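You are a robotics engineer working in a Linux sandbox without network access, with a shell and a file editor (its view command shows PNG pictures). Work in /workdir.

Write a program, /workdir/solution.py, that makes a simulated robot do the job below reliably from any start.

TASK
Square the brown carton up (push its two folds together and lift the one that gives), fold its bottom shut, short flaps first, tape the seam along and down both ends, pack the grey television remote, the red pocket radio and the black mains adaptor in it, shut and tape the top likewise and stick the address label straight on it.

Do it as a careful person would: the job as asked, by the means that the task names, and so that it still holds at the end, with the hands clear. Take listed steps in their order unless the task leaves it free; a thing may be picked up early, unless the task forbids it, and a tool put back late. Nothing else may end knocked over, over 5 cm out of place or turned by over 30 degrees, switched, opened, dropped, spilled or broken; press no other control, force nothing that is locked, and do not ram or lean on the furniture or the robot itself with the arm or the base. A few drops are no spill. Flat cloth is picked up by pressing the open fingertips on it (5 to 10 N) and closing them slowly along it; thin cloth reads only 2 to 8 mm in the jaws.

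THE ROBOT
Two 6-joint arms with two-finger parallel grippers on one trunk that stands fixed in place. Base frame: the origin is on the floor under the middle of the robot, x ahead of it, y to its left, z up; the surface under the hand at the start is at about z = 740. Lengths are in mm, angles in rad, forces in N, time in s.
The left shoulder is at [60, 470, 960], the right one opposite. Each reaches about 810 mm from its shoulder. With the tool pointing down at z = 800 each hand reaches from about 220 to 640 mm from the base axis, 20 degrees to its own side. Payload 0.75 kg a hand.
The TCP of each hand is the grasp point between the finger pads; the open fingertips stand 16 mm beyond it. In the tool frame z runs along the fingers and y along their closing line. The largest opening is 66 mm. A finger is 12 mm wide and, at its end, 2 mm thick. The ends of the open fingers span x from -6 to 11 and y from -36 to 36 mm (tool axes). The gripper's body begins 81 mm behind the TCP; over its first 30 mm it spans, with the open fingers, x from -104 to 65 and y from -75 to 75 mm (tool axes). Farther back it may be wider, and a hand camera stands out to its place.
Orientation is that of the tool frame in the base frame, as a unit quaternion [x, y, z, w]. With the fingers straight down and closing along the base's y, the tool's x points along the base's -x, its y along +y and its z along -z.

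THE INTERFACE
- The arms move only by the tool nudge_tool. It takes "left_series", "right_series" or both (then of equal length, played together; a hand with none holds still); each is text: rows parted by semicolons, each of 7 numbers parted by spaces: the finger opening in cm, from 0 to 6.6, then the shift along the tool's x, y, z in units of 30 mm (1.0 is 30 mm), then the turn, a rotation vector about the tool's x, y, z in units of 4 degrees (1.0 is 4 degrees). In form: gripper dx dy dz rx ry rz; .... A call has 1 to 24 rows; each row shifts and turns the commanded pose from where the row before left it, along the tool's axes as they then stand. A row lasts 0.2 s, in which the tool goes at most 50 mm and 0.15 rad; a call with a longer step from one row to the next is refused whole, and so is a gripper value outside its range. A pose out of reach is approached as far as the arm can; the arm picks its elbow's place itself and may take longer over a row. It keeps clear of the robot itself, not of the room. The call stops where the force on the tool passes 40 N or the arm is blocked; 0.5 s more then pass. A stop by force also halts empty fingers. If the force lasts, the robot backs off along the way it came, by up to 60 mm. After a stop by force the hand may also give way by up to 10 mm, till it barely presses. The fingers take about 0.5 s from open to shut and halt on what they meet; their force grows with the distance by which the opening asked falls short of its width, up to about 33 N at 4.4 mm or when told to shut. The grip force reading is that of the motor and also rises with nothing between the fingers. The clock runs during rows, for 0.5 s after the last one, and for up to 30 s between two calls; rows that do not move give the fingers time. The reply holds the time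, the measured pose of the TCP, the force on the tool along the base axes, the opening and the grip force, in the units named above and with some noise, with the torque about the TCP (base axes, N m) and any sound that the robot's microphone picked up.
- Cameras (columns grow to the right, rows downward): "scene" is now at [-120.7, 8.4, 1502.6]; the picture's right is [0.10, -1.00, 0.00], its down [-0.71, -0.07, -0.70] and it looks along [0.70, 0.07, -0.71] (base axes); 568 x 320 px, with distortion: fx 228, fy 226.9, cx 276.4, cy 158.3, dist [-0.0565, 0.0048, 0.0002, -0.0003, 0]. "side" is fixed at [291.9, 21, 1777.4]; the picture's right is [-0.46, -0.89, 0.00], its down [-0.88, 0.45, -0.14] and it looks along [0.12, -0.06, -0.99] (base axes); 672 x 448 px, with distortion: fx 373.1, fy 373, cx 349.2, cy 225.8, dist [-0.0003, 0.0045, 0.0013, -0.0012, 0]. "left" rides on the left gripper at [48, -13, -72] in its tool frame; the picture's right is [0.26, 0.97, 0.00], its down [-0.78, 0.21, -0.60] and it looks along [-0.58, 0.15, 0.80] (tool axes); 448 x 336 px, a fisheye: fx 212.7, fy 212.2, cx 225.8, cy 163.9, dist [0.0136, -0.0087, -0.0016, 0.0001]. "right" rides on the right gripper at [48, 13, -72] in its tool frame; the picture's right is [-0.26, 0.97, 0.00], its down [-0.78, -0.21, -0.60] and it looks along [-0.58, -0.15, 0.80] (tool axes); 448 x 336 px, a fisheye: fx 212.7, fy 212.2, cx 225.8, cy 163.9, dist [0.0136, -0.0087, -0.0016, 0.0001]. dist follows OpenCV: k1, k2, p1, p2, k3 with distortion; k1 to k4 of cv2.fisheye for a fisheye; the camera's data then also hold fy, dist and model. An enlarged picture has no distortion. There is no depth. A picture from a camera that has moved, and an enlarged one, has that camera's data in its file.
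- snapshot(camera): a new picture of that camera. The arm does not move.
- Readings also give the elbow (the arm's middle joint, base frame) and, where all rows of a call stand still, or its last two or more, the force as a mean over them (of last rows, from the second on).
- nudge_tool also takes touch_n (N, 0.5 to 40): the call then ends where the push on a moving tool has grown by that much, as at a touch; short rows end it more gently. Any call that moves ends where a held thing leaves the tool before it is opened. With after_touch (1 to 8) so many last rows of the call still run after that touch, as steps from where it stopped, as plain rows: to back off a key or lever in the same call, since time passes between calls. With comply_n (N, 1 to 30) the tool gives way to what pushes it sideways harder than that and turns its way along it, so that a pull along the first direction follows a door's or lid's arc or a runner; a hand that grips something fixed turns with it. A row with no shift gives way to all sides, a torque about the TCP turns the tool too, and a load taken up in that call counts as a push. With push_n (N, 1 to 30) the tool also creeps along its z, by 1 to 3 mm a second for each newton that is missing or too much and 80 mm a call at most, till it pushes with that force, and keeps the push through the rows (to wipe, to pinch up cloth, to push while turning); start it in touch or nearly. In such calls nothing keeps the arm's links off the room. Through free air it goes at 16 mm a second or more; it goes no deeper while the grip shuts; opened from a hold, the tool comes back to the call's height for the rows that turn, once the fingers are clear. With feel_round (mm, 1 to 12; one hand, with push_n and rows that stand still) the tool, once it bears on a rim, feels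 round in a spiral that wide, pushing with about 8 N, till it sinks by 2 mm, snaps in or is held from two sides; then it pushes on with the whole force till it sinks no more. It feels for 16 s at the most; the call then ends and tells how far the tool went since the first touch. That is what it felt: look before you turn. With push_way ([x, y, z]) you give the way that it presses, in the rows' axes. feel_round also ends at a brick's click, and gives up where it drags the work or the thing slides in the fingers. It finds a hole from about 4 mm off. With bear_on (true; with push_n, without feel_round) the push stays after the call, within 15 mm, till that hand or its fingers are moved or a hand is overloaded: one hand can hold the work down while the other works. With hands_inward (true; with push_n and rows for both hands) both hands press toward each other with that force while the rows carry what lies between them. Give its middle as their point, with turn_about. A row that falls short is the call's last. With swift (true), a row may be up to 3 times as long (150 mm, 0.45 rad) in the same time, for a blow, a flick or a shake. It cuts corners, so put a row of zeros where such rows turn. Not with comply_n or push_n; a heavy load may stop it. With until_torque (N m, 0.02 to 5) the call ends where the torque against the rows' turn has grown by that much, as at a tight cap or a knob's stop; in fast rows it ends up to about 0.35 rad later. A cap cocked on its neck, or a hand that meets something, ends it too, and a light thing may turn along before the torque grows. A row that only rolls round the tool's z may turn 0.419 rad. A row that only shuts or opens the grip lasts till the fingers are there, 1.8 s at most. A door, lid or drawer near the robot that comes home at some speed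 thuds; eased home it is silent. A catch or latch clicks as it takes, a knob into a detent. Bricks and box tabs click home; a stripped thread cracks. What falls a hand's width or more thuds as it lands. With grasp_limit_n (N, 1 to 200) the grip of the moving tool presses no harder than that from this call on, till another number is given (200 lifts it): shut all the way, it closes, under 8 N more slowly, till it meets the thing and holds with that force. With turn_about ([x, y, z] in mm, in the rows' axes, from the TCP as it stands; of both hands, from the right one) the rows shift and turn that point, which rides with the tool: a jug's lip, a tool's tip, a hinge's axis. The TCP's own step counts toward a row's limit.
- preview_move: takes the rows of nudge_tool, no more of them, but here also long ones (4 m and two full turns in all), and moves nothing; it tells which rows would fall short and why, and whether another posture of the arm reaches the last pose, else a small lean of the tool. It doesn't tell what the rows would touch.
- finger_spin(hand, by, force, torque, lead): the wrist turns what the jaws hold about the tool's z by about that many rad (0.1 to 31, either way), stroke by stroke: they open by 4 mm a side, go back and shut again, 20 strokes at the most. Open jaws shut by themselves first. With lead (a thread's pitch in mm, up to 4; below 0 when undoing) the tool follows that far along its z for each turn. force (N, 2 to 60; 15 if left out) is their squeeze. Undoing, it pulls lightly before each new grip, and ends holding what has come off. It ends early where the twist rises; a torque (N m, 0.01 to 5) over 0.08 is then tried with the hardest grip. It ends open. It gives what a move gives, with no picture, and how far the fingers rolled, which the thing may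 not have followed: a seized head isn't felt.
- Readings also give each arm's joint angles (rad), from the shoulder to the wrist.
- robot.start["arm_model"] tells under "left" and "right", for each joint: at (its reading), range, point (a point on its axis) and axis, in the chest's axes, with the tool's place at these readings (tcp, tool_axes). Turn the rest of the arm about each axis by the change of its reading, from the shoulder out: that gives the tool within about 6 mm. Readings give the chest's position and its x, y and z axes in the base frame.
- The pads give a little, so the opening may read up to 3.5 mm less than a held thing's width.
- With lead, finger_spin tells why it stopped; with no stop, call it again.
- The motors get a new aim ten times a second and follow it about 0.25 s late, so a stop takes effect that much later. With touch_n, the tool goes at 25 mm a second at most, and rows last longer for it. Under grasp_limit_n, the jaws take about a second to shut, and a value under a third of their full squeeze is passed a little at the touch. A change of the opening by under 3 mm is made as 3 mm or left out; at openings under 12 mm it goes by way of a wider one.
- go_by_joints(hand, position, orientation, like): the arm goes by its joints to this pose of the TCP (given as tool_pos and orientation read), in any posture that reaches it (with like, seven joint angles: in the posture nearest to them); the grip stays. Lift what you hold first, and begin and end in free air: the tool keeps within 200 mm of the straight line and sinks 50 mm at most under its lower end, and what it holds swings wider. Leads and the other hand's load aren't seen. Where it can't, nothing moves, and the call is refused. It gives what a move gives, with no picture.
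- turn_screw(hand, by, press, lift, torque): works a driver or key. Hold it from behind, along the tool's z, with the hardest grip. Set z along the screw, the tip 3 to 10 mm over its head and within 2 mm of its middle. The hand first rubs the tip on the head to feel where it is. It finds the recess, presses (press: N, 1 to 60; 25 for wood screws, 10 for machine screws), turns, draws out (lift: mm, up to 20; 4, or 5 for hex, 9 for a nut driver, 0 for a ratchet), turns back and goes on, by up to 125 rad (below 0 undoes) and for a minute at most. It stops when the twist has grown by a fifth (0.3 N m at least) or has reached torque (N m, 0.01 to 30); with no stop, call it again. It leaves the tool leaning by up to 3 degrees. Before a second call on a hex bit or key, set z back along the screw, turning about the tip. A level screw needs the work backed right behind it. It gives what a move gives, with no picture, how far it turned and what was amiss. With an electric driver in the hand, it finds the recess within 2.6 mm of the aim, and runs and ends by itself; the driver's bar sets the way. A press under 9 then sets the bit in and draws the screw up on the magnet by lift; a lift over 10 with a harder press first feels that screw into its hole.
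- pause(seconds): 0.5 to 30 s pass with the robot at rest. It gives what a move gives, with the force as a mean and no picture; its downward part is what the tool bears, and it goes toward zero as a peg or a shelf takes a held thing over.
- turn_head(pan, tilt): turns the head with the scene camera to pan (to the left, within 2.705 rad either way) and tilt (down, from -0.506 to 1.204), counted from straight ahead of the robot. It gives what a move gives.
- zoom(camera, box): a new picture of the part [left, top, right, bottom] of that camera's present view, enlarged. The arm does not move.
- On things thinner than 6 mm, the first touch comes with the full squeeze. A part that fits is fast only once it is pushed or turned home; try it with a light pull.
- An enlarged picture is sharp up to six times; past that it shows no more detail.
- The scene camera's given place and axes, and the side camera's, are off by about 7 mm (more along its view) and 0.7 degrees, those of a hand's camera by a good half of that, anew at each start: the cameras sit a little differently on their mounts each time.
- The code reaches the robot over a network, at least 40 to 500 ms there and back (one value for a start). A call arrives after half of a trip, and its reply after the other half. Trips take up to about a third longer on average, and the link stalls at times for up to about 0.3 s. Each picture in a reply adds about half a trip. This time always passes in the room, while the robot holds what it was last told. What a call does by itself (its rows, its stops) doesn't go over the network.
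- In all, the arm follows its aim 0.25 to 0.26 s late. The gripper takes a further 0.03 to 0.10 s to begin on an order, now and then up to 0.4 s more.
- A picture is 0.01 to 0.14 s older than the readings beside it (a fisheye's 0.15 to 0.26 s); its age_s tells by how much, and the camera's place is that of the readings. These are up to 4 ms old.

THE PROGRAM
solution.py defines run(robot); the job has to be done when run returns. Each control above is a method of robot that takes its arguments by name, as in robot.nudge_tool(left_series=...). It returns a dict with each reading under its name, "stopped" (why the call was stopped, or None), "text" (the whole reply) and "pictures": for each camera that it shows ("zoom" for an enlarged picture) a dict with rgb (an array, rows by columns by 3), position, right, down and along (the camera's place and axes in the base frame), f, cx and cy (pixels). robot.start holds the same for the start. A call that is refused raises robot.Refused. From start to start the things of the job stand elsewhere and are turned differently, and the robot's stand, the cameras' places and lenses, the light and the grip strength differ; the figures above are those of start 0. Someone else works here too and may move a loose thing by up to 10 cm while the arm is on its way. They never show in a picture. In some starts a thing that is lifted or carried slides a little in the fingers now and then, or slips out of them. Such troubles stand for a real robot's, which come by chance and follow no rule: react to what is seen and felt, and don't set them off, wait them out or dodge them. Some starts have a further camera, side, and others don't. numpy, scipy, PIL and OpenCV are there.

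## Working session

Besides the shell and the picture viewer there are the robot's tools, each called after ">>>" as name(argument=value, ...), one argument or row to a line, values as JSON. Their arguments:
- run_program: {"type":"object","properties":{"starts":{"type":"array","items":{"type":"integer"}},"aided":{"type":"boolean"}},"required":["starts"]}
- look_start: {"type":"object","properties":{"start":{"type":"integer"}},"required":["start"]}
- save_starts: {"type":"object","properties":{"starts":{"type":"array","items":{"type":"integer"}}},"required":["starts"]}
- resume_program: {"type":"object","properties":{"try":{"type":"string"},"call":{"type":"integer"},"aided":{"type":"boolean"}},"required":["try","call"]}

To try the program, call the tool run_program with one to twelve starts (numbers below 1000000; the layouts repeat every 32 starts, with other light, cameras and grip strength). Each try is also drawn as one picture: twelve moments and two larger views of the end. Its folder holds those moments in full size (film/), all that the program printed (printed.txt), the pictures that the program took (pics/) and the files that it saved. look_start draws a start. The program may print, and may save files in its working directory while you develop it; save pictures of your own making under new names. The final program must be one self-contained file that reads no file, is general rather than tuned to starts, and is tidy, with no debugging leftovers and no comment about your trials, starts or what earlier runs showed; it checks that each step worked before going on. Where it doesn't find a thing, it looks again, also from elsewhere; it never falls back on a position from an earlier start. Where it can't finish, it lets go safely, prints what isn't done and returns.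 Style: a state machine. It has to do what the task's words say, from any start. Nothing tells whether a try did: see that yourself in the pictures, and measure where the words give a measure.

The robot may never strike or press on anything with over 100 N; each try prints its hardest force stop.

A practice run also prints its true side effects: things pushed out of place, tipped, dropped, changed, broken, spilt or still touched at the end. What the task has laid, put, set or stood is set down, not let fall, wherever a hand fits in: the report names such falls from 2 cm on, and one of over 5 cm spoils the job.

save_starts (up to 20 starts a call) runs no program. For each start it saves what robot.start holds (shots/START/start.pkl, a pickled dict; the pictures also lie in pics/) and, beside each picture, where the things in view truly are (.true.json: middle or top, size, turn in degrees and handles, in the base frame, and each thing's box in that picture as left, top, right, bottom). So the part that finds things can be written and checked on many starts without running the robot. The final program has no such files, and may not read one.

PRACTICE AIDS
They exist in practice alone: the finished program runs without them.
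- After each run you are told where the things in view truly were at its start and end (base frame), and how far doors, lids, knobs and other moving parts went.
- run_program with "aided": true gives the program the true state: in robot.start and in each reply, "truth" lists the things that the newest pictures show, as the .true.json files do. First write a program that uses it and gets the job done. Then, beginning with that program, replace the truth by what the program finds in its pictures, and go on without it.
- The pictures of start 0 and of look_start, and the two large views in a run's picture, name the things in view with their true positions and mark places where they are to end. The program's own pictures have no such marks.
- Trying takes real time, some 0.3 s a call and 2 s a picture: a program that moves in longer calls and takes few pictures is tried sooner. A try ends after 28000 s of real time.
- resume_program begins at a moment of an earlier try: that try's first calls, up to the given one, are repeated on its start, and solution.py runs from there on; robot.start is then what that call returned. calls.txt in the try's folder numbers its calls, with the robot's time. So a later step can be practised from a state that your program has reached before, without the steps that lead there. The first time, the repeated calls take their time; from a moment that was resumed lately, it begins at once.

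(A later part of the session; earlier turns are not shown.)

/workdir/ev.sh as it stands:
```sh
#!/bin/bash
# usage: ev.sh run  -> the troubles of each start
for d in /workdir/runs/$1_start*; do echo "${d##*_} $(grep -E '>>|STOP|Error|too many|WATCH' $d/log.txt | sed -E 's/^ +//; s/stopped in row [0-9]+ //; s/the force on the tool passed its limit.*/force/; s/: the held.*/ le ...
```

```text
truly, at the start (base frame, mm): brown carton middle [476.0, -233.0, 742.0], turned -68.0 degrees; grey television remote middle [456.0, 78.0, 750.0], turned -86.0 degrees; brown carton inside top [439.0, -248.0, 818.0], turned -68.0 degrees; red pocket radio middle [383.0, -16.0, 754.0], turned -91.0 degrees; black mains adaptor middle [601.0, 52.0, 755.0], turned -84.0 degrees; address label middle [659.0, -134.0, 815.0], turned -90.0 degrees; brown carton front bottom flap middle [398.0, -265.0, 742.0], turned to 0.0 degrees (shut 90.0, open 0.0); brown carton left bottom flap middle [389.0, -231.0, 748.0], turned to 0.0 degrees (shut 90.0, open 0.0); brown carton back bottom flap middle [454.0, -404.0, 751.0], turned to 0.0 degrees (shut 90.0, open 0.0); brown carton left wall middle [463.0, -201.0, 748.0], turned to 2.0 degrees (shut 90.0, open 0.0); brown carton right bottom flap middle [471.0, -435.0, 744.0], turned to -0.0 degrees (shut 90.0, open 0.0); brown carton back wall middle [532.0, -373.0, 751.0], turned to 178.0 degrees (shut 90.0, open 0.0); brown carton right wall middle [545.0, -405.0, 744.0], turned to 2.0 degrees (shut 90.0, open 0.0); brown carton left top flap middle [537.0, -171.0, 748.0], turned to 0.0 degrees (shut 90.0, open 0.0); brown carton front top flap middle [554.0, -202.0, 742.0], turned to 0.0 degrees (shut 90.0, open 0.0); brown carton back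 top flap middle [610.0, -341.0, 751.0], turned to 0.0 degrees (shut 90.0, open 0.0)
truly, at the end (base frame, mm): brown carton middle [388.0, -107.0, 787.0], turned -2.0 degrees; grey television remote middle [380.0, -143.0, 757.0], turned -91.0 degrees; brown carton inside top [386.0, -184.0, 748.0], turned -2.0 degrees; red pocket radio middle [372.0, -180.0, 787.0], turned 174.0 degrees; black mains adaptor middle [387.0, -218.0, 760.0], turned -90.0 degrees; address label middle [386.0, -161.0, 835.0], turned -93.0 degrees; red tape gun middle [508.0, -578.0, 769.0], turned 4.0 degrees; brown carton back top flap middle [379.0, -222.0, 833.0], turned to 90.1 degrees (shut 90.0, open 0.0); brown carton back wall middle [377.0, -260.0, 787.0], turned to 88.0 degrees (shut 90.0, open 0.0); brown carton left top flap middle [309.0, -183.0, 829.0], turned to 89.8 degrees (shut 90.0, open 0.0)
truly, parts that move: brown carton front bottom flap turns from 90 (shut) to 0 (open) degrees: 0 at the start, 0 to 90.3 on the way, 90 at the end; brown carton left bottom flap turns from 90 (shut) to 0 (open) degrees: 0 at the start, 0 to 145.4 on the way, 89.7 at the end; brown carton back bottom flap turns from 90 (shut) to 0 (open) degrees: 0 at the start, -6.4 to 90.4 on the way, 90 at the end; brown carton left wall turns from 90 (shut) to 0 (open) degrees: 2 at the start, 2 to 135 on the way, 92 at the end; brown carton right bottom flap turns from 90 (shut) to 0 (open) degrees: -0 at the start, -0.1 to 149.9 on the way, 89.7 at the end; brown carton back wall turns from 90 (shut) to 0 (open) degrees: 178 at the start, 45 to 178 on the way, 88 at the end; brown carton right wall turns from 90 (shut) to 0 (open) degrees: 2 at the start, 2 to 135 on the way, 92 at the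 end; brown carton left top flap turns from 90 (shut) to 0 (open) degrees: 0 at the start, -1.9 to 143.5 on the way, 89.8 at the end

start 110: the program ran to its end; ended at 688 s after 400 calls; force stops 0; side effects: none; picture: runs/080_start110/film.png
truly, at the start (base frame, mm): grey television remote middle [407.0, 176.0, 750.0], turned -90.0 degrees; brown carton inside top [393.0, -117.0, 818.0], turned -84.0 degrees; red pocket radio middle [334.0, 85.0, 754.0], turned -76.0 degrees; black mains adaptor middle [574.0, 146.0, 755.0], turned -93.0 degrees; address label middle [610.0, -36.0, 815.0], turned -98.0 degrees; brown carton back bottom flap middle [364.0, -270.0, 751.0], turned to 0.0 degrees (shut 90.0, open 0.0); brown carton front bottom flap middle [349.0, -121.0, 742.0], turned to 0.0 degrees (shut 90.0, open 0.0); brown carton left bottom flap middle [350.0, -86.0, 748.0], turned to 0.0 degrees (shut 90.0, open 0.0); brown carton back wall middle [448.0, -262.0, 751.0], turned to 178.0 degrees (shut 90.0, open 0.0); brown carton left wall middle [429.0, -78.0, 748.0], turned to 2.0 degrees (shut 90.0, open 0.0); brown carton right bottom flap middle [372.0, -305.0, 744.0], turned to -0.0 degrees (shut 90.0, open 0.0); brown carton right wall middle [451.0, -297.0, 744.0], turned to 2.0 degrees (shut 90.0, open 0.0); brown carton back top flap middle [531.0, -254.0, 751.0], turned to 0.0 degrees (shut 90.0, open 0.0); brown carton front top flap middle [516.0, -104.0, 742.0], turned to 0.0 degrees (shut 90.0, open 0.0); brown carton left top flap middle [509.0, -70.0, 748.0], turned to 0.0 degrees (shut 90.0, open 0.0); red tape gun middle [454.0, -435.0, 769.0], turned 6.0 degrees
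truly, at the end (base frame, mm): brown carton middle [376.0, -102.0, 787.0], turned -11.0 degrees; grey television remote middle [370.0, -145.0, 757.0], turned -99.0 degrees; brown carton inside top [361.0, -177.0, 748.0], turned -11.0 degrees; red pocket radio middle [331.0, 93.0, 754.0], turned -74.0 degrees; black mains adaptor middle [366.0, 42.0, 755.0], turned -78.0 degrees; address label middle [610.0, -36.0, 815.0], turned -98.0 degrees; brown carton back top flap middle [342.0, -270.0, 867.0], turned to -27.9 degrees (shut 90.0, open 0.0); red tape gun middle [467.0, -429.0, 769.0], turned 5.0 degrees; brown carton back wall middle [345.0, -252.0, 787.0], turned to 89.9 degrees (shut 90.0, open 0.0); brown carton right top flap middle [470.0, -199.0, 867.0], turned to 0.0 degrees (shut 90.0, open 0.0); mug middle [120.0, -810.0, 847.0], turned 110.0 degrees; brown carton left top flap middle [251.0, -155.0, 867.0], turned to -0.0 degrees (shut 90.0, open 0.0)
truly, parts that move: brown carton back bottom flap turns from 90 (shut) to 0 (open) degrees: 0 at the start, -7.4 to 90.5 on the way, 90.2 at the end; brown carton front bottom flap turns from 90 (shut) to 0 (open) degrees: 0 at the start, 0 to 90.5 on the way, 90.3 at the end; brown carton left bottom flap turns from 90 (shut) to 0 (open) degrees: 0 at the start, 0 to 152.9 on the way, 90 at the end; brown carton back wall turns from 90 (shut) to 0 (open) degrees: 178 at the start, 45 to 178 on the way, 89.9 at the end; brown carton left wall turns from 90 (shut) to 0 (open) degrees: 2 at the start, 2 to 135 on the way, 90.1 at the end; brown carton right bottom flap turns from 90 (shut) to 0 (open) degrees: -0 at the start, -0 to 151.2 on the way, 90 at the end; brown carton right wall turns from 90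 (shut) to 0 (open) degrees: 2 at the start, 2 to 135 on the way, 90.1 at the end; brown carton back top flap turns from 90 (shut) to 0 (open) degrees: 0 at the start, -54.5 to 1.4 on the way, -27.9 at the end

start 111: the program ran to its end; ended at 1111 s after 583 calls; force stops 0; side effects: none; picture: runs/080_start111/film.png
truly, at the start (base frame, mm): grey television remote middle [422.0, 112.0, 750.0], turned -86.0 degrees; brown carton inside top [400.0, -166.0, 818.0], turned -81.0 degrees; red pocket radio middle [425.0, 38.0, 754.0], turned -86.0 degrees; black mains adaptor middle [583.0, 98.0, 755.0], turned -69.0 degrees; address label middle [641.0, -92.0, 815.0], turned -87.0 degrees; brown carton back bottom flap middle [379.0, -320.0, 751.0], turned to 0.0 degrees (shut 90.0, open 0.0); brown carton front bottom flap middle [356.0, -172.0, 742.0], turned to 0.0 degrees (shut 90.0, open 0.0); brown carton left bottom flap middle [355.0, -137.0, 748.0], turned to 0.0 degrees (shut 90.0, open 0.0); brown carton right bottom flap middle [388.0, -355.0, 744.0], turned to -0.0 degrees (shut 90.0, open 0.0); brown carton back wall middle [462.0, -308.0, 751.0], turned to 178.0 degrees (shut 90.0, open 0.0); brown carton left wall middle [434.0, -125.0, 748.0], turned to 2.0 degrees (shut 90.0, open 0.0); brown carton right wall middle [467.0, -343.0, 744.0], turned to 2.0 degrees (shut 90.0, open 0.0); brown carton back top flap middle [545.0, -295.0, 751.0], turned to 0.0 degrees (shut 90.0, open 0.0); brown carton front top flap middle [522.0, -147.0, 742.0], turned to 0.0 degrees (shut 90.0, open 0.0); brown carton left top flap middle [513.0, -113.0, 748.0], turned to 0.0 degrees (shut 90.0, open 0.0); red tape gun middle [444.0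, -504.0, 769.0], turned 17.0 degrees
truly, at the end (base frame, mm): brown carton middle [394.0, -101.0, 788.0], turned -4.0 degrees; grey television remote middle [389.0, -137.0, 757.0], turned -92.0 degrees; brown carton inside top [388.0, -178.0, 748.0], turned -4.0 degrees; red pocket radio middle [381.0, -183.0, 789.0], turned 177.0 degrees; black mains adaptor middle [391.0, -200.0, 760.0], turned -94.0 degrees; address label middle [388.0, -152.0, 835.0], turned -95.0 degrees; red tape gun middle [456.0, -499.0, 769.0], turned 15.0 degrees; brown carton back wall middle [382.0, -255.0, 787.0], turned to 90.0 degrees (shut 90.0, open 0.0); brown carton back top flap middle [385.0, -217.0, 833.0], turned to 90.1 degrees (shut 90.0, open 0.0); brown carton left top flap middle [314.0, -172.0, 829.0], turned to 90.0 degrees (shut 90.0, open 0.0); mug middle [120.0, -860.0, 847.0], turned 110.0 degrees
truly, parts that move: brown carton back bottom flap turns from 90 (shut) to 0 (open) degrees: 0 at the start, -7 to 90.4 on the way, 89.9 at the end; brown carton front bottom flap turns from 90 (shut) to 0 (open) degrees: 0 at the start, 0 to 90.4 on the way, 89.9 at the end; brown carton left bottom flap turns from 90 (shut) to 0 (open) degrees: 0 at the start, -0.2 to 150.3 on the way, 89.7 at the end; brown carton right bottom flap turns from 90 (shut) to 0 (open) degrees: -0 at the start, -0 to 149.5 on the way, 89.7 at the end; brown carton back wall turns from 90 (shut) to 0 (open) degrees: 178 at the start, 45 to 178 on the way, 90 at the end; brown carton left wall turns from 90 (shut) to 0 (open) degrees: 2 at the start, 2 to 135 on the way, 90 at the end; brown carton right wall turns from 90 (shut) to 0 (open) degrees: 2 at the start, 2 to 135 on the way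, 90 at the end; brown carton back top flap turns from 90 (shut) to 0 (open) degrees: 0 at the start, -53.9 to 90.3 on the way, 90.1 at the end

start 112: the program ran to its end; ended at 1111 s after 629 calls; force stops 1, the hardest at 40 N; side effects: none; picture: runs/080_start112/film.png
truly, at the start (base frame, mm): brown carton middle [426.0, -137.0, 742.0], turned -87.0 degrees; grey television remote middle [366.0, 145.0, 750.0], turned 77.0 degrees; brown carton inside top [387.0, -139.0, 818.0], turned -87.0 degrees; red pocket radio middle [422.0, 37.0, 754.0], turned 66.0 degrees; black mains adaptor middle [557.0, 111.0, 755.0], turned -58.0 degrees; address label middle [640.0, -77.0, 815.0], turned -88.0 degrees; brown carton back wall middle [435.0, -286.0, 751.0], turned to 178.0 degrees (shut 90.0, open 0.0); brown carton back bottom flap middle [352.0, -292.0, 751.0], turned to 0.0 degrees (shut 90.0, open 0.0); brown carton right bottom flap middle [358.0, -326.0, 744.0], turned to -0.0 degrees (shut 90.0, open 0.0); brown carton back top flap middle [519.0, -281.0, 751.0], turned to 0.0 degrees (shut 90.0, open 0.0); brown carton front bottom flap middle [343.0, -142.0, 742.0], turned to 0.0 degrees (shut 90.0, open 0.0); brown carton left wall middle [424.0, -102.0, 748.0], turned to 2.0 degrees (shut 90.0, open 0.0); red tape gun middle [456.0, -469.0, 769.0], turned 17.0 degrees; brown carton left bottom flap middle [344.0, -107.0, 748.0], turned to 0.0 degrees (shut 90.0, open 0.0); brown carton front top flap middle [510.0, -132.0, 742.0], turned to 0.0 degrees (shut 90.0, open 0.0); brown carton left top flap middle [504.0, -97.0, 748.0], turned to 0.0 degrees (shut 90.0, open 0.0)
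truly, at the end (base frame, mm): brown carton middle [382.0, -113.0, 787.0], turned -4.0 degrees; grey television remote middle [380.0, -150.0, 757.0], turned 85.0 degrees; brown carton inside top [377.0, -190.0, 748.0], turned -4.0 degrees; red pocket radio middle [365.0, -188.0, 787.0], turned -3.0 degrees; black mains adaptor middle [376.0, -227.0, 760.0], turned -93.0 degrees; address label middle [375.0, -168.0, 835.0], turned -97.0 degrees; red tape gun middle [460.0, -469.0, 769.0], turned 16.0 degrees; brown carton back top flap middle [368.0, -228.0, 833.0], turned to 90.1 degrees (shut 90.0, open 0.0); brown carton back wall middle [366.0, -266.0, 787.0], turned to 88.0 degrees (shut 90.0, open 0.0); brown carton left top flap middle [300.0, -186.0, 829.0], turned to 90.0 degrees (shut 90.0, open 0.0); brown carton right top flap middle [447.0, -193.0, 829.0], turned to 90.0 degrees (shut 90.0, open 0.0)
truly, parts that move: brown carton back wall turns from 90 (shut) to 0 (open) degrees: 178 at the start, 45 to 178 on the way, 88 at the end; brown carton back bottom flap turns from 90 (shut) to 0 (open) degrees: 0 at the start, -7.8 to 90.4 on the way, 90 at the end; brown carton right bottom flap turns from 90 (shut) to 0 (open) degrees: -0 at the start, -0.7 to 152.2 on the way, 89.7 at the end; brown carton back top flap turns from 90 (shut) to 0 (open) degrees: 0 at the start, -54.4 to 90.3 on the way, 90.1 at the end; brown carton front bottom flap turns from 90 (shut) to 0 (open) degrees: 0 at the start, 0 to 90.4 on the way, 90 at the end; brown carton left wall turns from 90 (shut) to 0 (open) degrees: 2 at the start, 2 to 135 on the way, 92 at the end; brown carton left bottom flap turns from 90 (shut) to 0 (open) degrees: 0 at the start, -0.1 to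 150.8 on the way, 89.7 at the end; brown carton front top flap turns from 90 (shut) to 0 (open) degrees: 0 at the start, -31 to 90.3 on the way, 90.3 at the end

start 117: the program ran to its end; ended at 1233 s after 661 calls; force stops 2, the hardest at 40 N; side effects: none; picture: runs/080_start117/film.png
truly, at the start (base frame, mm): brown carton middle [426.0, -281.0, 742.0], turned -83.0 degrees; grey television remote middle [371.0, 7.0, 750.0], turned -94.0 degrees; brown carton inside top [387.0, -285.0, 818.0], turned -83.0 degrees; red pocket radio middle [337.0, -72.0, 754.0], turned -85.0 degrees; black mains adaptor middle [515.0, -49.0, 755.0], turned -111.0 degrees; address label middle [640.0, -193.0, 815.0], turned -90.0 degrees; brown carton left bottom flap middle [343.0, -255.0, 748.0], turned to 0.0 degrees (shut 90.0, open 0.0); brown carton back bottom flap middle [360.0, -439.0, 751.0], turned to 0.0 degrees (shut 90.0, open 0.0); brown carton front bottom flap middle [343.0, -290.0, 742.0], turned to 0.0 degrees (shut 90.0, open 0.0); brown carton left wall middle [422.0, -246.0, 748.0], turned to 2.0 degrees (shut 90.0, open 0.0); brown carton right bottom flap middle [368.0, -474.0, 744.0], turned to -0.0 degrees (shut 90.0, open 0.0); brown carton back wall middle [444.0, -429.0, 751.0], turned to 178.0 degrees (shut 90.0, open 0.0); brown carton right wall middle [448.0, -465.0, 744.0], turned to 2.0 degrees (shut 90.0, open 0.0); brown carton left top flap middle [502.0, -236.0, 748.0], turned to 0.0 degrees (shut 90.0, open 0.0); brown carton back top flap middle [527.0, -420.0, 751.0], turned to 0.0 degrees (shut 90.0, open 0.0); brown carton front top flap middle [510.0, -271.0, 742.0], turned to 0.0 degrees (shut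 90.0, open 0.0)
truly, at the end (base frame, mm): brown carton middle [497.0, -135.0, 787.0], turned -21.0 degrees; grey television remote middle [515.0, -167.0, 757.0], turned -110.0 degrees; brown carton inside top [471.0, -207.0, 748.0], turned -21.0 degrees; red pocket radio middle [538.0, -214.0, 785.0], turned 149.0 degrees; black mains adaptor middle [464.0, -228.0, 760.0], turned -111.0 degrees; address label middle [650.0, -193.0, 824.0], turned -90.0 degrees; red tape gun middle [462.0, -601.0, 769.0], turned 1.0 degrees; brown carton back top flap middle [463.0, -245.0, 833.0], turned to 90.3 degrees (shut 90.0, open 0.0); brown carton back wall middle [450.0, -281.0, 787.0], turned to 92.6 degrees (shut 90.0, open 0.0); brown carton left top flap middle [405.0, -181.0, 829.0], turned to 90.0 degrees (shut 90.0, open 0.0); brown carton right top flap middle [542.0, -235.0, 829.0], turned to 90.2 degrees (shut 90.0, open 0.0)
truly, parts that move: brown carton left bottom flap turns from 90 (shut) to 0 (open) degrees: 0 at the start, -0.2 to 150.8 on the way, 89.7 at the end; brown carton back bottom flap turns from 90 (shut) to 0 (open) degrees: 0 at the start, -7 to 90.5 on the way, 90 at the end; brown carton front bottom flap turns from 90 (shut) to 0 (open) degrees: 0 at the start, 0 to 90.4 on the way, 90 at the end; brown carton left wall turns from 90 (shut) to 0 (open) degrees: 2 at the start, 2 to 135 on the way, 87.4 at the end; brown carton right bottom flap turns from 90 (shut) to 0 (open) degrees: -0 at the start, -0 to 151.9 on the way, 89.7 at the end; brown carton back wall turns from 90 (shut) to 0 (open) degrees: 178 at the start, 45 to 178 on the way, 92.6 at the end; brown carton right wall turns from 90 (shut) to 0 (open) degrees: 2 at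 the start, 2 to 135 on the way, 87.4 at the end; brown carton left top flap turns from 90 (shut) to 0 (open) degrees: 0 at the start, -0.3 to 143.7 on the way, 90 at the end

start 119: the program ran to its end; ended at 957 s after 531 calls; force stops 1, the hardest at 40 N; side effects: none; picture: runs/080_start119/film.png
truly, at the start (base frame, mm): grey television remote middle [390.0, 25.0, 750.0], turned -90.0 degrees; brown carton inside top [385.0, -230.0, 818.0], turned -90.0 degrees; red pocket radio middle [359.0, -78.0, 754.0], turned -80.0 degrees; black mains adaptor middle [545.0, -20.0, 755.0], turned -90.0 degrees; address label middle [629.0, -200.0, 815.0], turned -90.0 degrees; brown carton back wall middle [425.0, -380.0, 751.0], turned to 178.0 degrees (shut 90.0, open 0.0); brown carton back bottom flap middle [341.0, -380.0, 751.0], turned to 0.0 degrees (shut 90.0, open 0.0); brown carton back top flap middle [509.0, -380.0, 751.0], turned to 0.0 degrees (shut 90.0, open 0.0); brown carton right bottom flap middle [345.0, -415.0, 744.0], turned to -0.0 degrees (shut 90.0, open 0.0); brown carton front bottom flap middle [341.0, -230.0, 742.0], turned to 0.0 degrees (shut 90.0, open 0.0); brown carton left wall middle [425.0, -195.0, 748.0], turned to 2.0 degrees (shut 90.0, open 0.0); brown carton front top flap middle [509.0, -230.0, 742.0], turned to 0.0 degrees (shut 90.0, open 0.0); brown carton left bottom flap middle [345.0, -195.0, 748.0], turned to 0.0 degrees (shut 90.0, open 0.0); brown carton left top flap middle [505.0, -195.0, 748.0], turned to 0.0 degrees (shut 90.0, open 0.0); red tape gun middle [455.0, -610.0, 769.0], turned 10.0 degrees; label feeder middle [655.0, -200.0, 777.0], turned -90.0 degrees
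truly, at the end (base frame, mm): brown carton middle [388.0, -140.0, 787.0], turned -13.0 degrees; grey television remote middle [387.0, -172.0, 757.0], turned -102.0 degrees; brown carton inside top [371.0, -214.0, 748.0], turned -13.0 degrees; red pocket radio middle [367.0, -196.0, 787.0], turned 173.0 degrees; black mains adaptor middle [373.0, -238.0, 760.0], turned -101.0 degrees; address label middle [383.0, -189.0, 835.0], turned -105.0 degrees; red tape gun middle [468.0, -596.0, 769.0], turned 14.0 degrees; brown carton back top flap middle [368.0, -253.0, 833.0], turned to 90.1 degrees (shut 90.0, open 0.0); brown carton back wall middle [359.0, -291.0, 787.0], turned to 92.2 degrees (shut 90.0, open 0.0); brown carton right top flap middle [445.0, -233.0, 829.0], turned to 90.0 degrees (shut 90.0, open 0.0); brown carton left top flap middle [302.0, -197.0, 829.0], turned to 90.0 degrees (shut 90.0, open 0.0); brown carton front top flap middle [380.0, -177.0, 833.0], turned to 90.3 degrees (shut 90.0, open 0.0); brown carton back bottom flap middle [368.0, -253.0, 742.0], turned to 90.0 degrees (shut 90.0, open 0.0); brown carton right wall middle [483.0, -240.0, 787.0], turned to 87.8 degrees (shut 90.0, open 0.0)
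truly, parts that move: brown carton back wall turns from 90 (shut) to 0 (open) degrees: 178 at the start, 45.4 to 178 on the way, 92.2 at the end; brown carton back bottom flap turns from 90 (shut) to 0 (open) degrees: 0 at the start, -7.2 to 90.4 on the way, 90 at the end; brown carton back top flap turns from 90 (shut) to 0 (open) degrees: 0 at the start, -53.3 to 90.3 on the way, 90.1 at the end; brown carton right bottom flap turns from 90 (shut) to 0 (open) degrees: -0 at the start, -0 to 152 on the way, 89.7 at the end; brown carton front bottom flap turns from 90 (shut) to 0 (open) degrees: 0 at the start, 0 to 90.5 on the way, 90 at the end; brown carton left wall turns from 90 (shut) to 0 (open) degrees: 2 at the start, 2 to 134.6 on the way, 87.8 at the end; brown carton front top flap turns from 90 (shut) to 0 (open) degrees: 0 at the start, -41 to 90.3 on the way, 90.3 at the end; brown carton left bottom flap turns from 90 (shut) to 0 (open) degrees: 0 at the start, 0 to 154.5 on the way, 89.7 at the end
```

```bash
cd /workdir && ls && wc -l src/*.py && ./ev.sh 080
```

```text
__pycache__
build.py
cal
dev.py
dry.py
ev.sh
exp.py
lag
last.sh
lay.py
layouts.pkl
lg.sh
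lib.py
m.png
m2.png
mont.py
old
p1.py
p2.py
p3.py
pics
plot.py
runs
shots
show.py
solution.py
src
src_064
src_067
src_078
src_080
st.sh
start0
state
stub.sh
sub.py
summary.txt
t.py
t1.py
t10.py
t11.py
t12.py
t13.py
t2.py
t3.py
t4.py
t5.py
t6.py
t7.py
t8.py
t9.py
tidy.sh
tl.sh
tt.py
tv.py
util.py
v.py
  365 src/a_base.py
  120 src/b_things.py
  329 src/c_vision.py
  117 src/d_eyes.py
  777 src/e_job.py
 1708 total
start101 #134 STOP (right hand) left|#170 roller [ 8. 10.  0.] 0.84|#172 roller [9. 1. 0.] 0.86|#187 roller [9. 6. 0.] 0.87|#238 covered 0.8461538461538461 1.0 1.0|#324 stowed remote [ 2. 37.  0.] 0 0.76|#364 stowed adaptor [  4. -26.   0.] -1 0.74|#383 stowed radio [21. 59. 30.] -116 0.52|#442 STOP (left hand): force|#443 STOP (left hand): force|#444 STOP (left hand): force|#445 STOP (left hand): force|#447 STOP (left hand): force|#451 STOP (left hand): force|#474 roller [4. 9. 0.] 0.84|#476 roller [4. 2. 0.] 0.86|#493 roller [8. 9. 0.] 0.61|#544 covered 1.0 1.0 1.0| END done call 589 t 1230
start102 #157 roller [ 7. 13.  0.] 0.88|#159 roller [7. 1. 0.] 0.87|#175 roller [14.  5.  0.] 0.77|#223 covered 0.9230769230769231 1.0 1.0|#312 stowed remote [ 2. 37.  0.] 1 0.77|#342 pack: the adaptor is not in the jaws|#371 stowed adaptor [ -2. -25.   0.] -1 0.82|#400 stowed radio [ 1. -9. 30.] -89 0.76|#485 roller [ 9. 12.  0.] 0.83|#487 roller [8. 1. 0.] 0.86|#504 roller [13.  6.  0.] 0.82|#552 covered 1.0 1.0 1.0| END done call 597 t 1056
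start105 #60 STOP (right hand): force|#159 roller [2. 2. 0.] 0.91|#161 roller [3. 0. 0.] 0.9|#177 roller [9. 4. 0.] 0.76|#226 covered 1.0 1.0 1.0|#233 STOP (right hand): force|#296 stowed remote [ 0. 38.  0.] 0 0.77|#332 stowed adaptor [  6. -26.   0.] 1 0.74|#366 stowed radio [  1. -12.  30.] -90 0.77|#443 roller [1. 4. 0.] 0.86|#445 roller [ 1. -0.  0.] 0.86|#462 roller [8. 3. 0.] 0.84|#510 covered 1.0 1.0 1.0| END done call 555 t 1033
start106 #113 STOP (right hand) left|#137 STOP (right hand) left|#174 roller [11. 23.  0.] 0.84|#176 roller [10.  2.  0.] 0.85|#192 roller [5. 8. 0.] 0.71|#241 covered 1.0 0.25 1.0|#270 roller [11. 22.  0.] 0.85|#272 roller [9. 2. 0.] 0.85|#289 roller [11.  5.  0.] 0.67|#339 covered 1.0 1.0 1.0|#381 STOP (right hand) left|#381 pack: the arm was (right hand) left|#400 pack: the radio is not in the jaws|#445 stowed adaptor [  5. -25.   0.] 0 0.83|#518 stowed remote [ 2. 38.  0.] 1 0.75|#537 stowed radio [-7. -3. 30.] -87 0.69|#578 STOP (right hand) left|#616 roller [10. 24.  0.] 0.83|#618 roller [9. 2. 0.] 0.84|#633 roller [3. 4. 0.] 0.79|#681 covered 1.0 1.0 1.0| END done call 726 t 1300
start110 #100 STOP (right hand) left|#159 roller [ 3. 14.  0.] 0.86|#161 roller [2. 1. 0.] 0.86|#176 roller [8. 4. 0.] 0.85|#223 covered 1.0 1.0 1.0|#284 STOP (right hand) left|#284 pack: the arm was (right hand) left|#311 stowed remote [ 4. 36.  0.] 2 0.76|#343 STOP (right hand) left|#343 pack: the arm was (right hand) left|#360 pack: the adaptor is not in the jaws|#378 STOP (right hand) left|#378 pack: the arm was (right hand) left|#388 pack: there is no room to take the things|#393 pack: there is no room to take the things|#398 pack: there is no room to take the things|#400 Not done: things packed, top shut and taped, label stuck on|too many setbacks|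 END pack call 395 t 684
start111 #100 STOP (right hand) left|#124 STOP (right hand) left|#161 roller [0. 9. 0.] 0.88|#163 roller [1. 0. 0.] 0.9|#179 roller [7. 4. 0.] 0.69|#228 covered 1.0 1.0 1.0|#330 stowed remote [ 0. 39.  0.] 2 0.78|#366 stowed adaptor [  9. -26.   0.] 0 0.82|#385 stowed radio [  1. -12.  30.] -88 0.75|#470 roller [1. 5. 0.] 0.87|#472 roller [ 1. -0.  0.] 0.89|#489 roller [2. 7. 0.] 0.8|#538 covered 1.0 1.0 1.0| END done call 583 t 1110
start112 #217 roller [ 5. 11.  0.] 0.89|#219 roller [6. 1. 0.] 0.88|#236 roller [11. 11.  0.] 0.83|#284 covered 1.0 1.0 1.0|#353 stowed adaptor [  2. -26.   0.] -1 0.84|#395 stowed remote [ 3. 37.  0.] 0 0.79|#430 stowed radio [-9. 36. 30.] -91 0.48|#514 roller [ 7. 11.  0.] 0.85|#516 roller [7. 1. 0.] 0.88|#532 roller [7. 9. 0.] 0.82|#581 covered 1.0 1.0 1.0|#587 STOP (right hand): force| END done call 629 t 1111
start117 #63 STOP (left hand): force|#104 STOP (right hand) left|#163 roller [-0.  2.  0.] 0.88|#165 roller [2. 0. 0.] 0.88|#181 roller [8. 2. 0.] 0.82|#231 covered 1.0 1.0 1.0|#281 stowed remote [ 1. 36.  0.] 1 0.78|#290 pack: the left hand does not reach [505. -44. 761.]|#304 pack: the left hand does not reach [505. -44. 761.]|#345 stowed adaptor [ -4. -24.   0.] -2 0.7|#370 stowed radio [  1. -15.  30.] -89 0.74|#455 roller [1. 6. 0.] 0.85|#457 roller [0. 0. 0.] 0.84|#472 roller [7. 3. 0.] 0.81|#483 STOP (left hand): force|#533 covered 0.46153846153846156 0.0 1.0|#565 roller [3. 3. 0.] 0.89|#567 roller [4. 1. 0.] 0.9|#569 heard: rip / STOP (right hand): the arm was blocked; the commanded pose is |#570 STOP (right hand): the arm was blocked; the commanded pose is now the measu|#570 tape: the arm was (right hand): the arm was blocked; the commanded pose is |#597 covered 0.46153846153846156 0.0 1.0|#629 roller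 [4. 6. 0.] 0.89|#631 roller [3. 0. 0.] 0.89|#633 heard: rip / STOP (right hand): the arm was blocked; the commanded pose is |#634 STOP (right hand): the arm was blocked; the commanded pose is now the measu|#634 tape: the arm was (right hand): the arm was blocked; the commanded pose is |#661 covered 0.38461538461538464 0.0 1.0|too many setbacks| END check_tape call 649 t 1206
start119 #62 STOP (right hand): force|#160 roller [2. 2. 0.] 0.86|#162 roller [1. 1. 0.] 0.87|#176 roller [6. 7. 0.] 0.73|#223 covered 1.0 1.0 1.0|#274 stowed remote [ 1. 42.  0.] 0 0.77|#314 stowed adaptor [  4. -25.   0.] -1 0.8|#336 stowed radio [-9. -2. 30.] -92 0.76|#421 roller [ 1. -1.  0.] 0.85|#423 roller [0. 0. 0.] 0.85|#440 roller [8. 3. 0.] 0.85|#486 covered 1.0 1.0 1.0| END done call 531 t 956
start96 #100 STOP (right hand) left|#132 STOP (right hand) left|#168 roller [ 7. 12.  0.] 0.88|#170 roller [6. 2. 0.] 0.87|#187 roller [14.  6.  0.] 0.83|#234 covered 1.0 1.0 1.0|#300 stowed remote [ 1. 35.  0.] 1 0.84|#338 stowed adaptor [ -1. -26.   0.] -2 0.78|#372 stowed radio [  2. -15.  30.] -90 0.75|#421 STOP (right hand) left|#459 roller [ 9. 10.  0.] 0.84|#461 roller [9. 1. 0.] 0.82|#477 roller [4. 4. 0.] 0.75|#530 covered 1.0 0.75 0.75| END done call 575 t 1028
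start98 #122 STOP (right hand) left|#158 roller [ 0. 11.  0.] 0.88|#160 roller [0. 0. 0.] 0.92|#176 roller [6. 4. 0.] 0.8|#224 covered 1.0 1.0 1.0|#291 stowed remote [ 7. 36.  0.] 0 0.79|#329 stowed adaptor [  3. -25.   0.] -1 0.82|#367 stowed radio [34. 63. 30.] -56 0.57|#389 STOP (right hand) left|#413 STOP (right hand) left|#451 roller [2. 8. 0.] 0.86|#453 roller [4. 1. 0.] 0.85|#468 roller [10. 10.  0.] 0.82|#532 covered 0.0 0.0 1.0|#574 roller [ 2. -1.  0.] 0.85|#576 roller [ 1. -0.  0.] 0.84|#596 roller [  9. -15.   0.] 0.71|#601 tape: the roller is not on the lid|#638 covered 0.0 0.0 1.0|#677 tape: the right hand does not reach [ 558.   85. 1122.]|#708 check_tape: the right hand does not reach [ 632.  144. 1030.]|#730 check_tape: the right hand does not reach [ 555.  197. 1030.]|#758 check_tape: the right hand does not reach [ 542.  200. 1030.]|too many setbacks| END check_tape call 732 t 1327
start99 #100 STOP (right hand) left|#124 STOP (right hand) left|#161 roller [1. 3. 0.] 0.92|#163 roller [-0.  1.  0.] 0.92|#180 roller [11.  4.  0.] 0.55|#228 covered 1.0 1.0 1.0|#315 stowed remote [-2. 39.  0.] 1 0.72|#354 stowed adaptor [  1. -20.   0.] 0 0.81|#375 stowed radio [  0. -14.  30.] -91 0.75|#452 roller [3. 6. 0.] 0.91|#454 roller [4. 1. 0.] 0.89|#470 roller [12.  8.  0.] 0.84|#475 tape: the roller is not on the lid|#500 covered 0.07692307692307693 0.0 1.0|#531 roller [-0. 15.  0.] 0.84|#533 roller [-1.  2.  0.] 0.9|#548 roller [8. 2. 0.] 0.84|#594 covered 1.0 1.0 1.0| END done call 639 t 1202
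```

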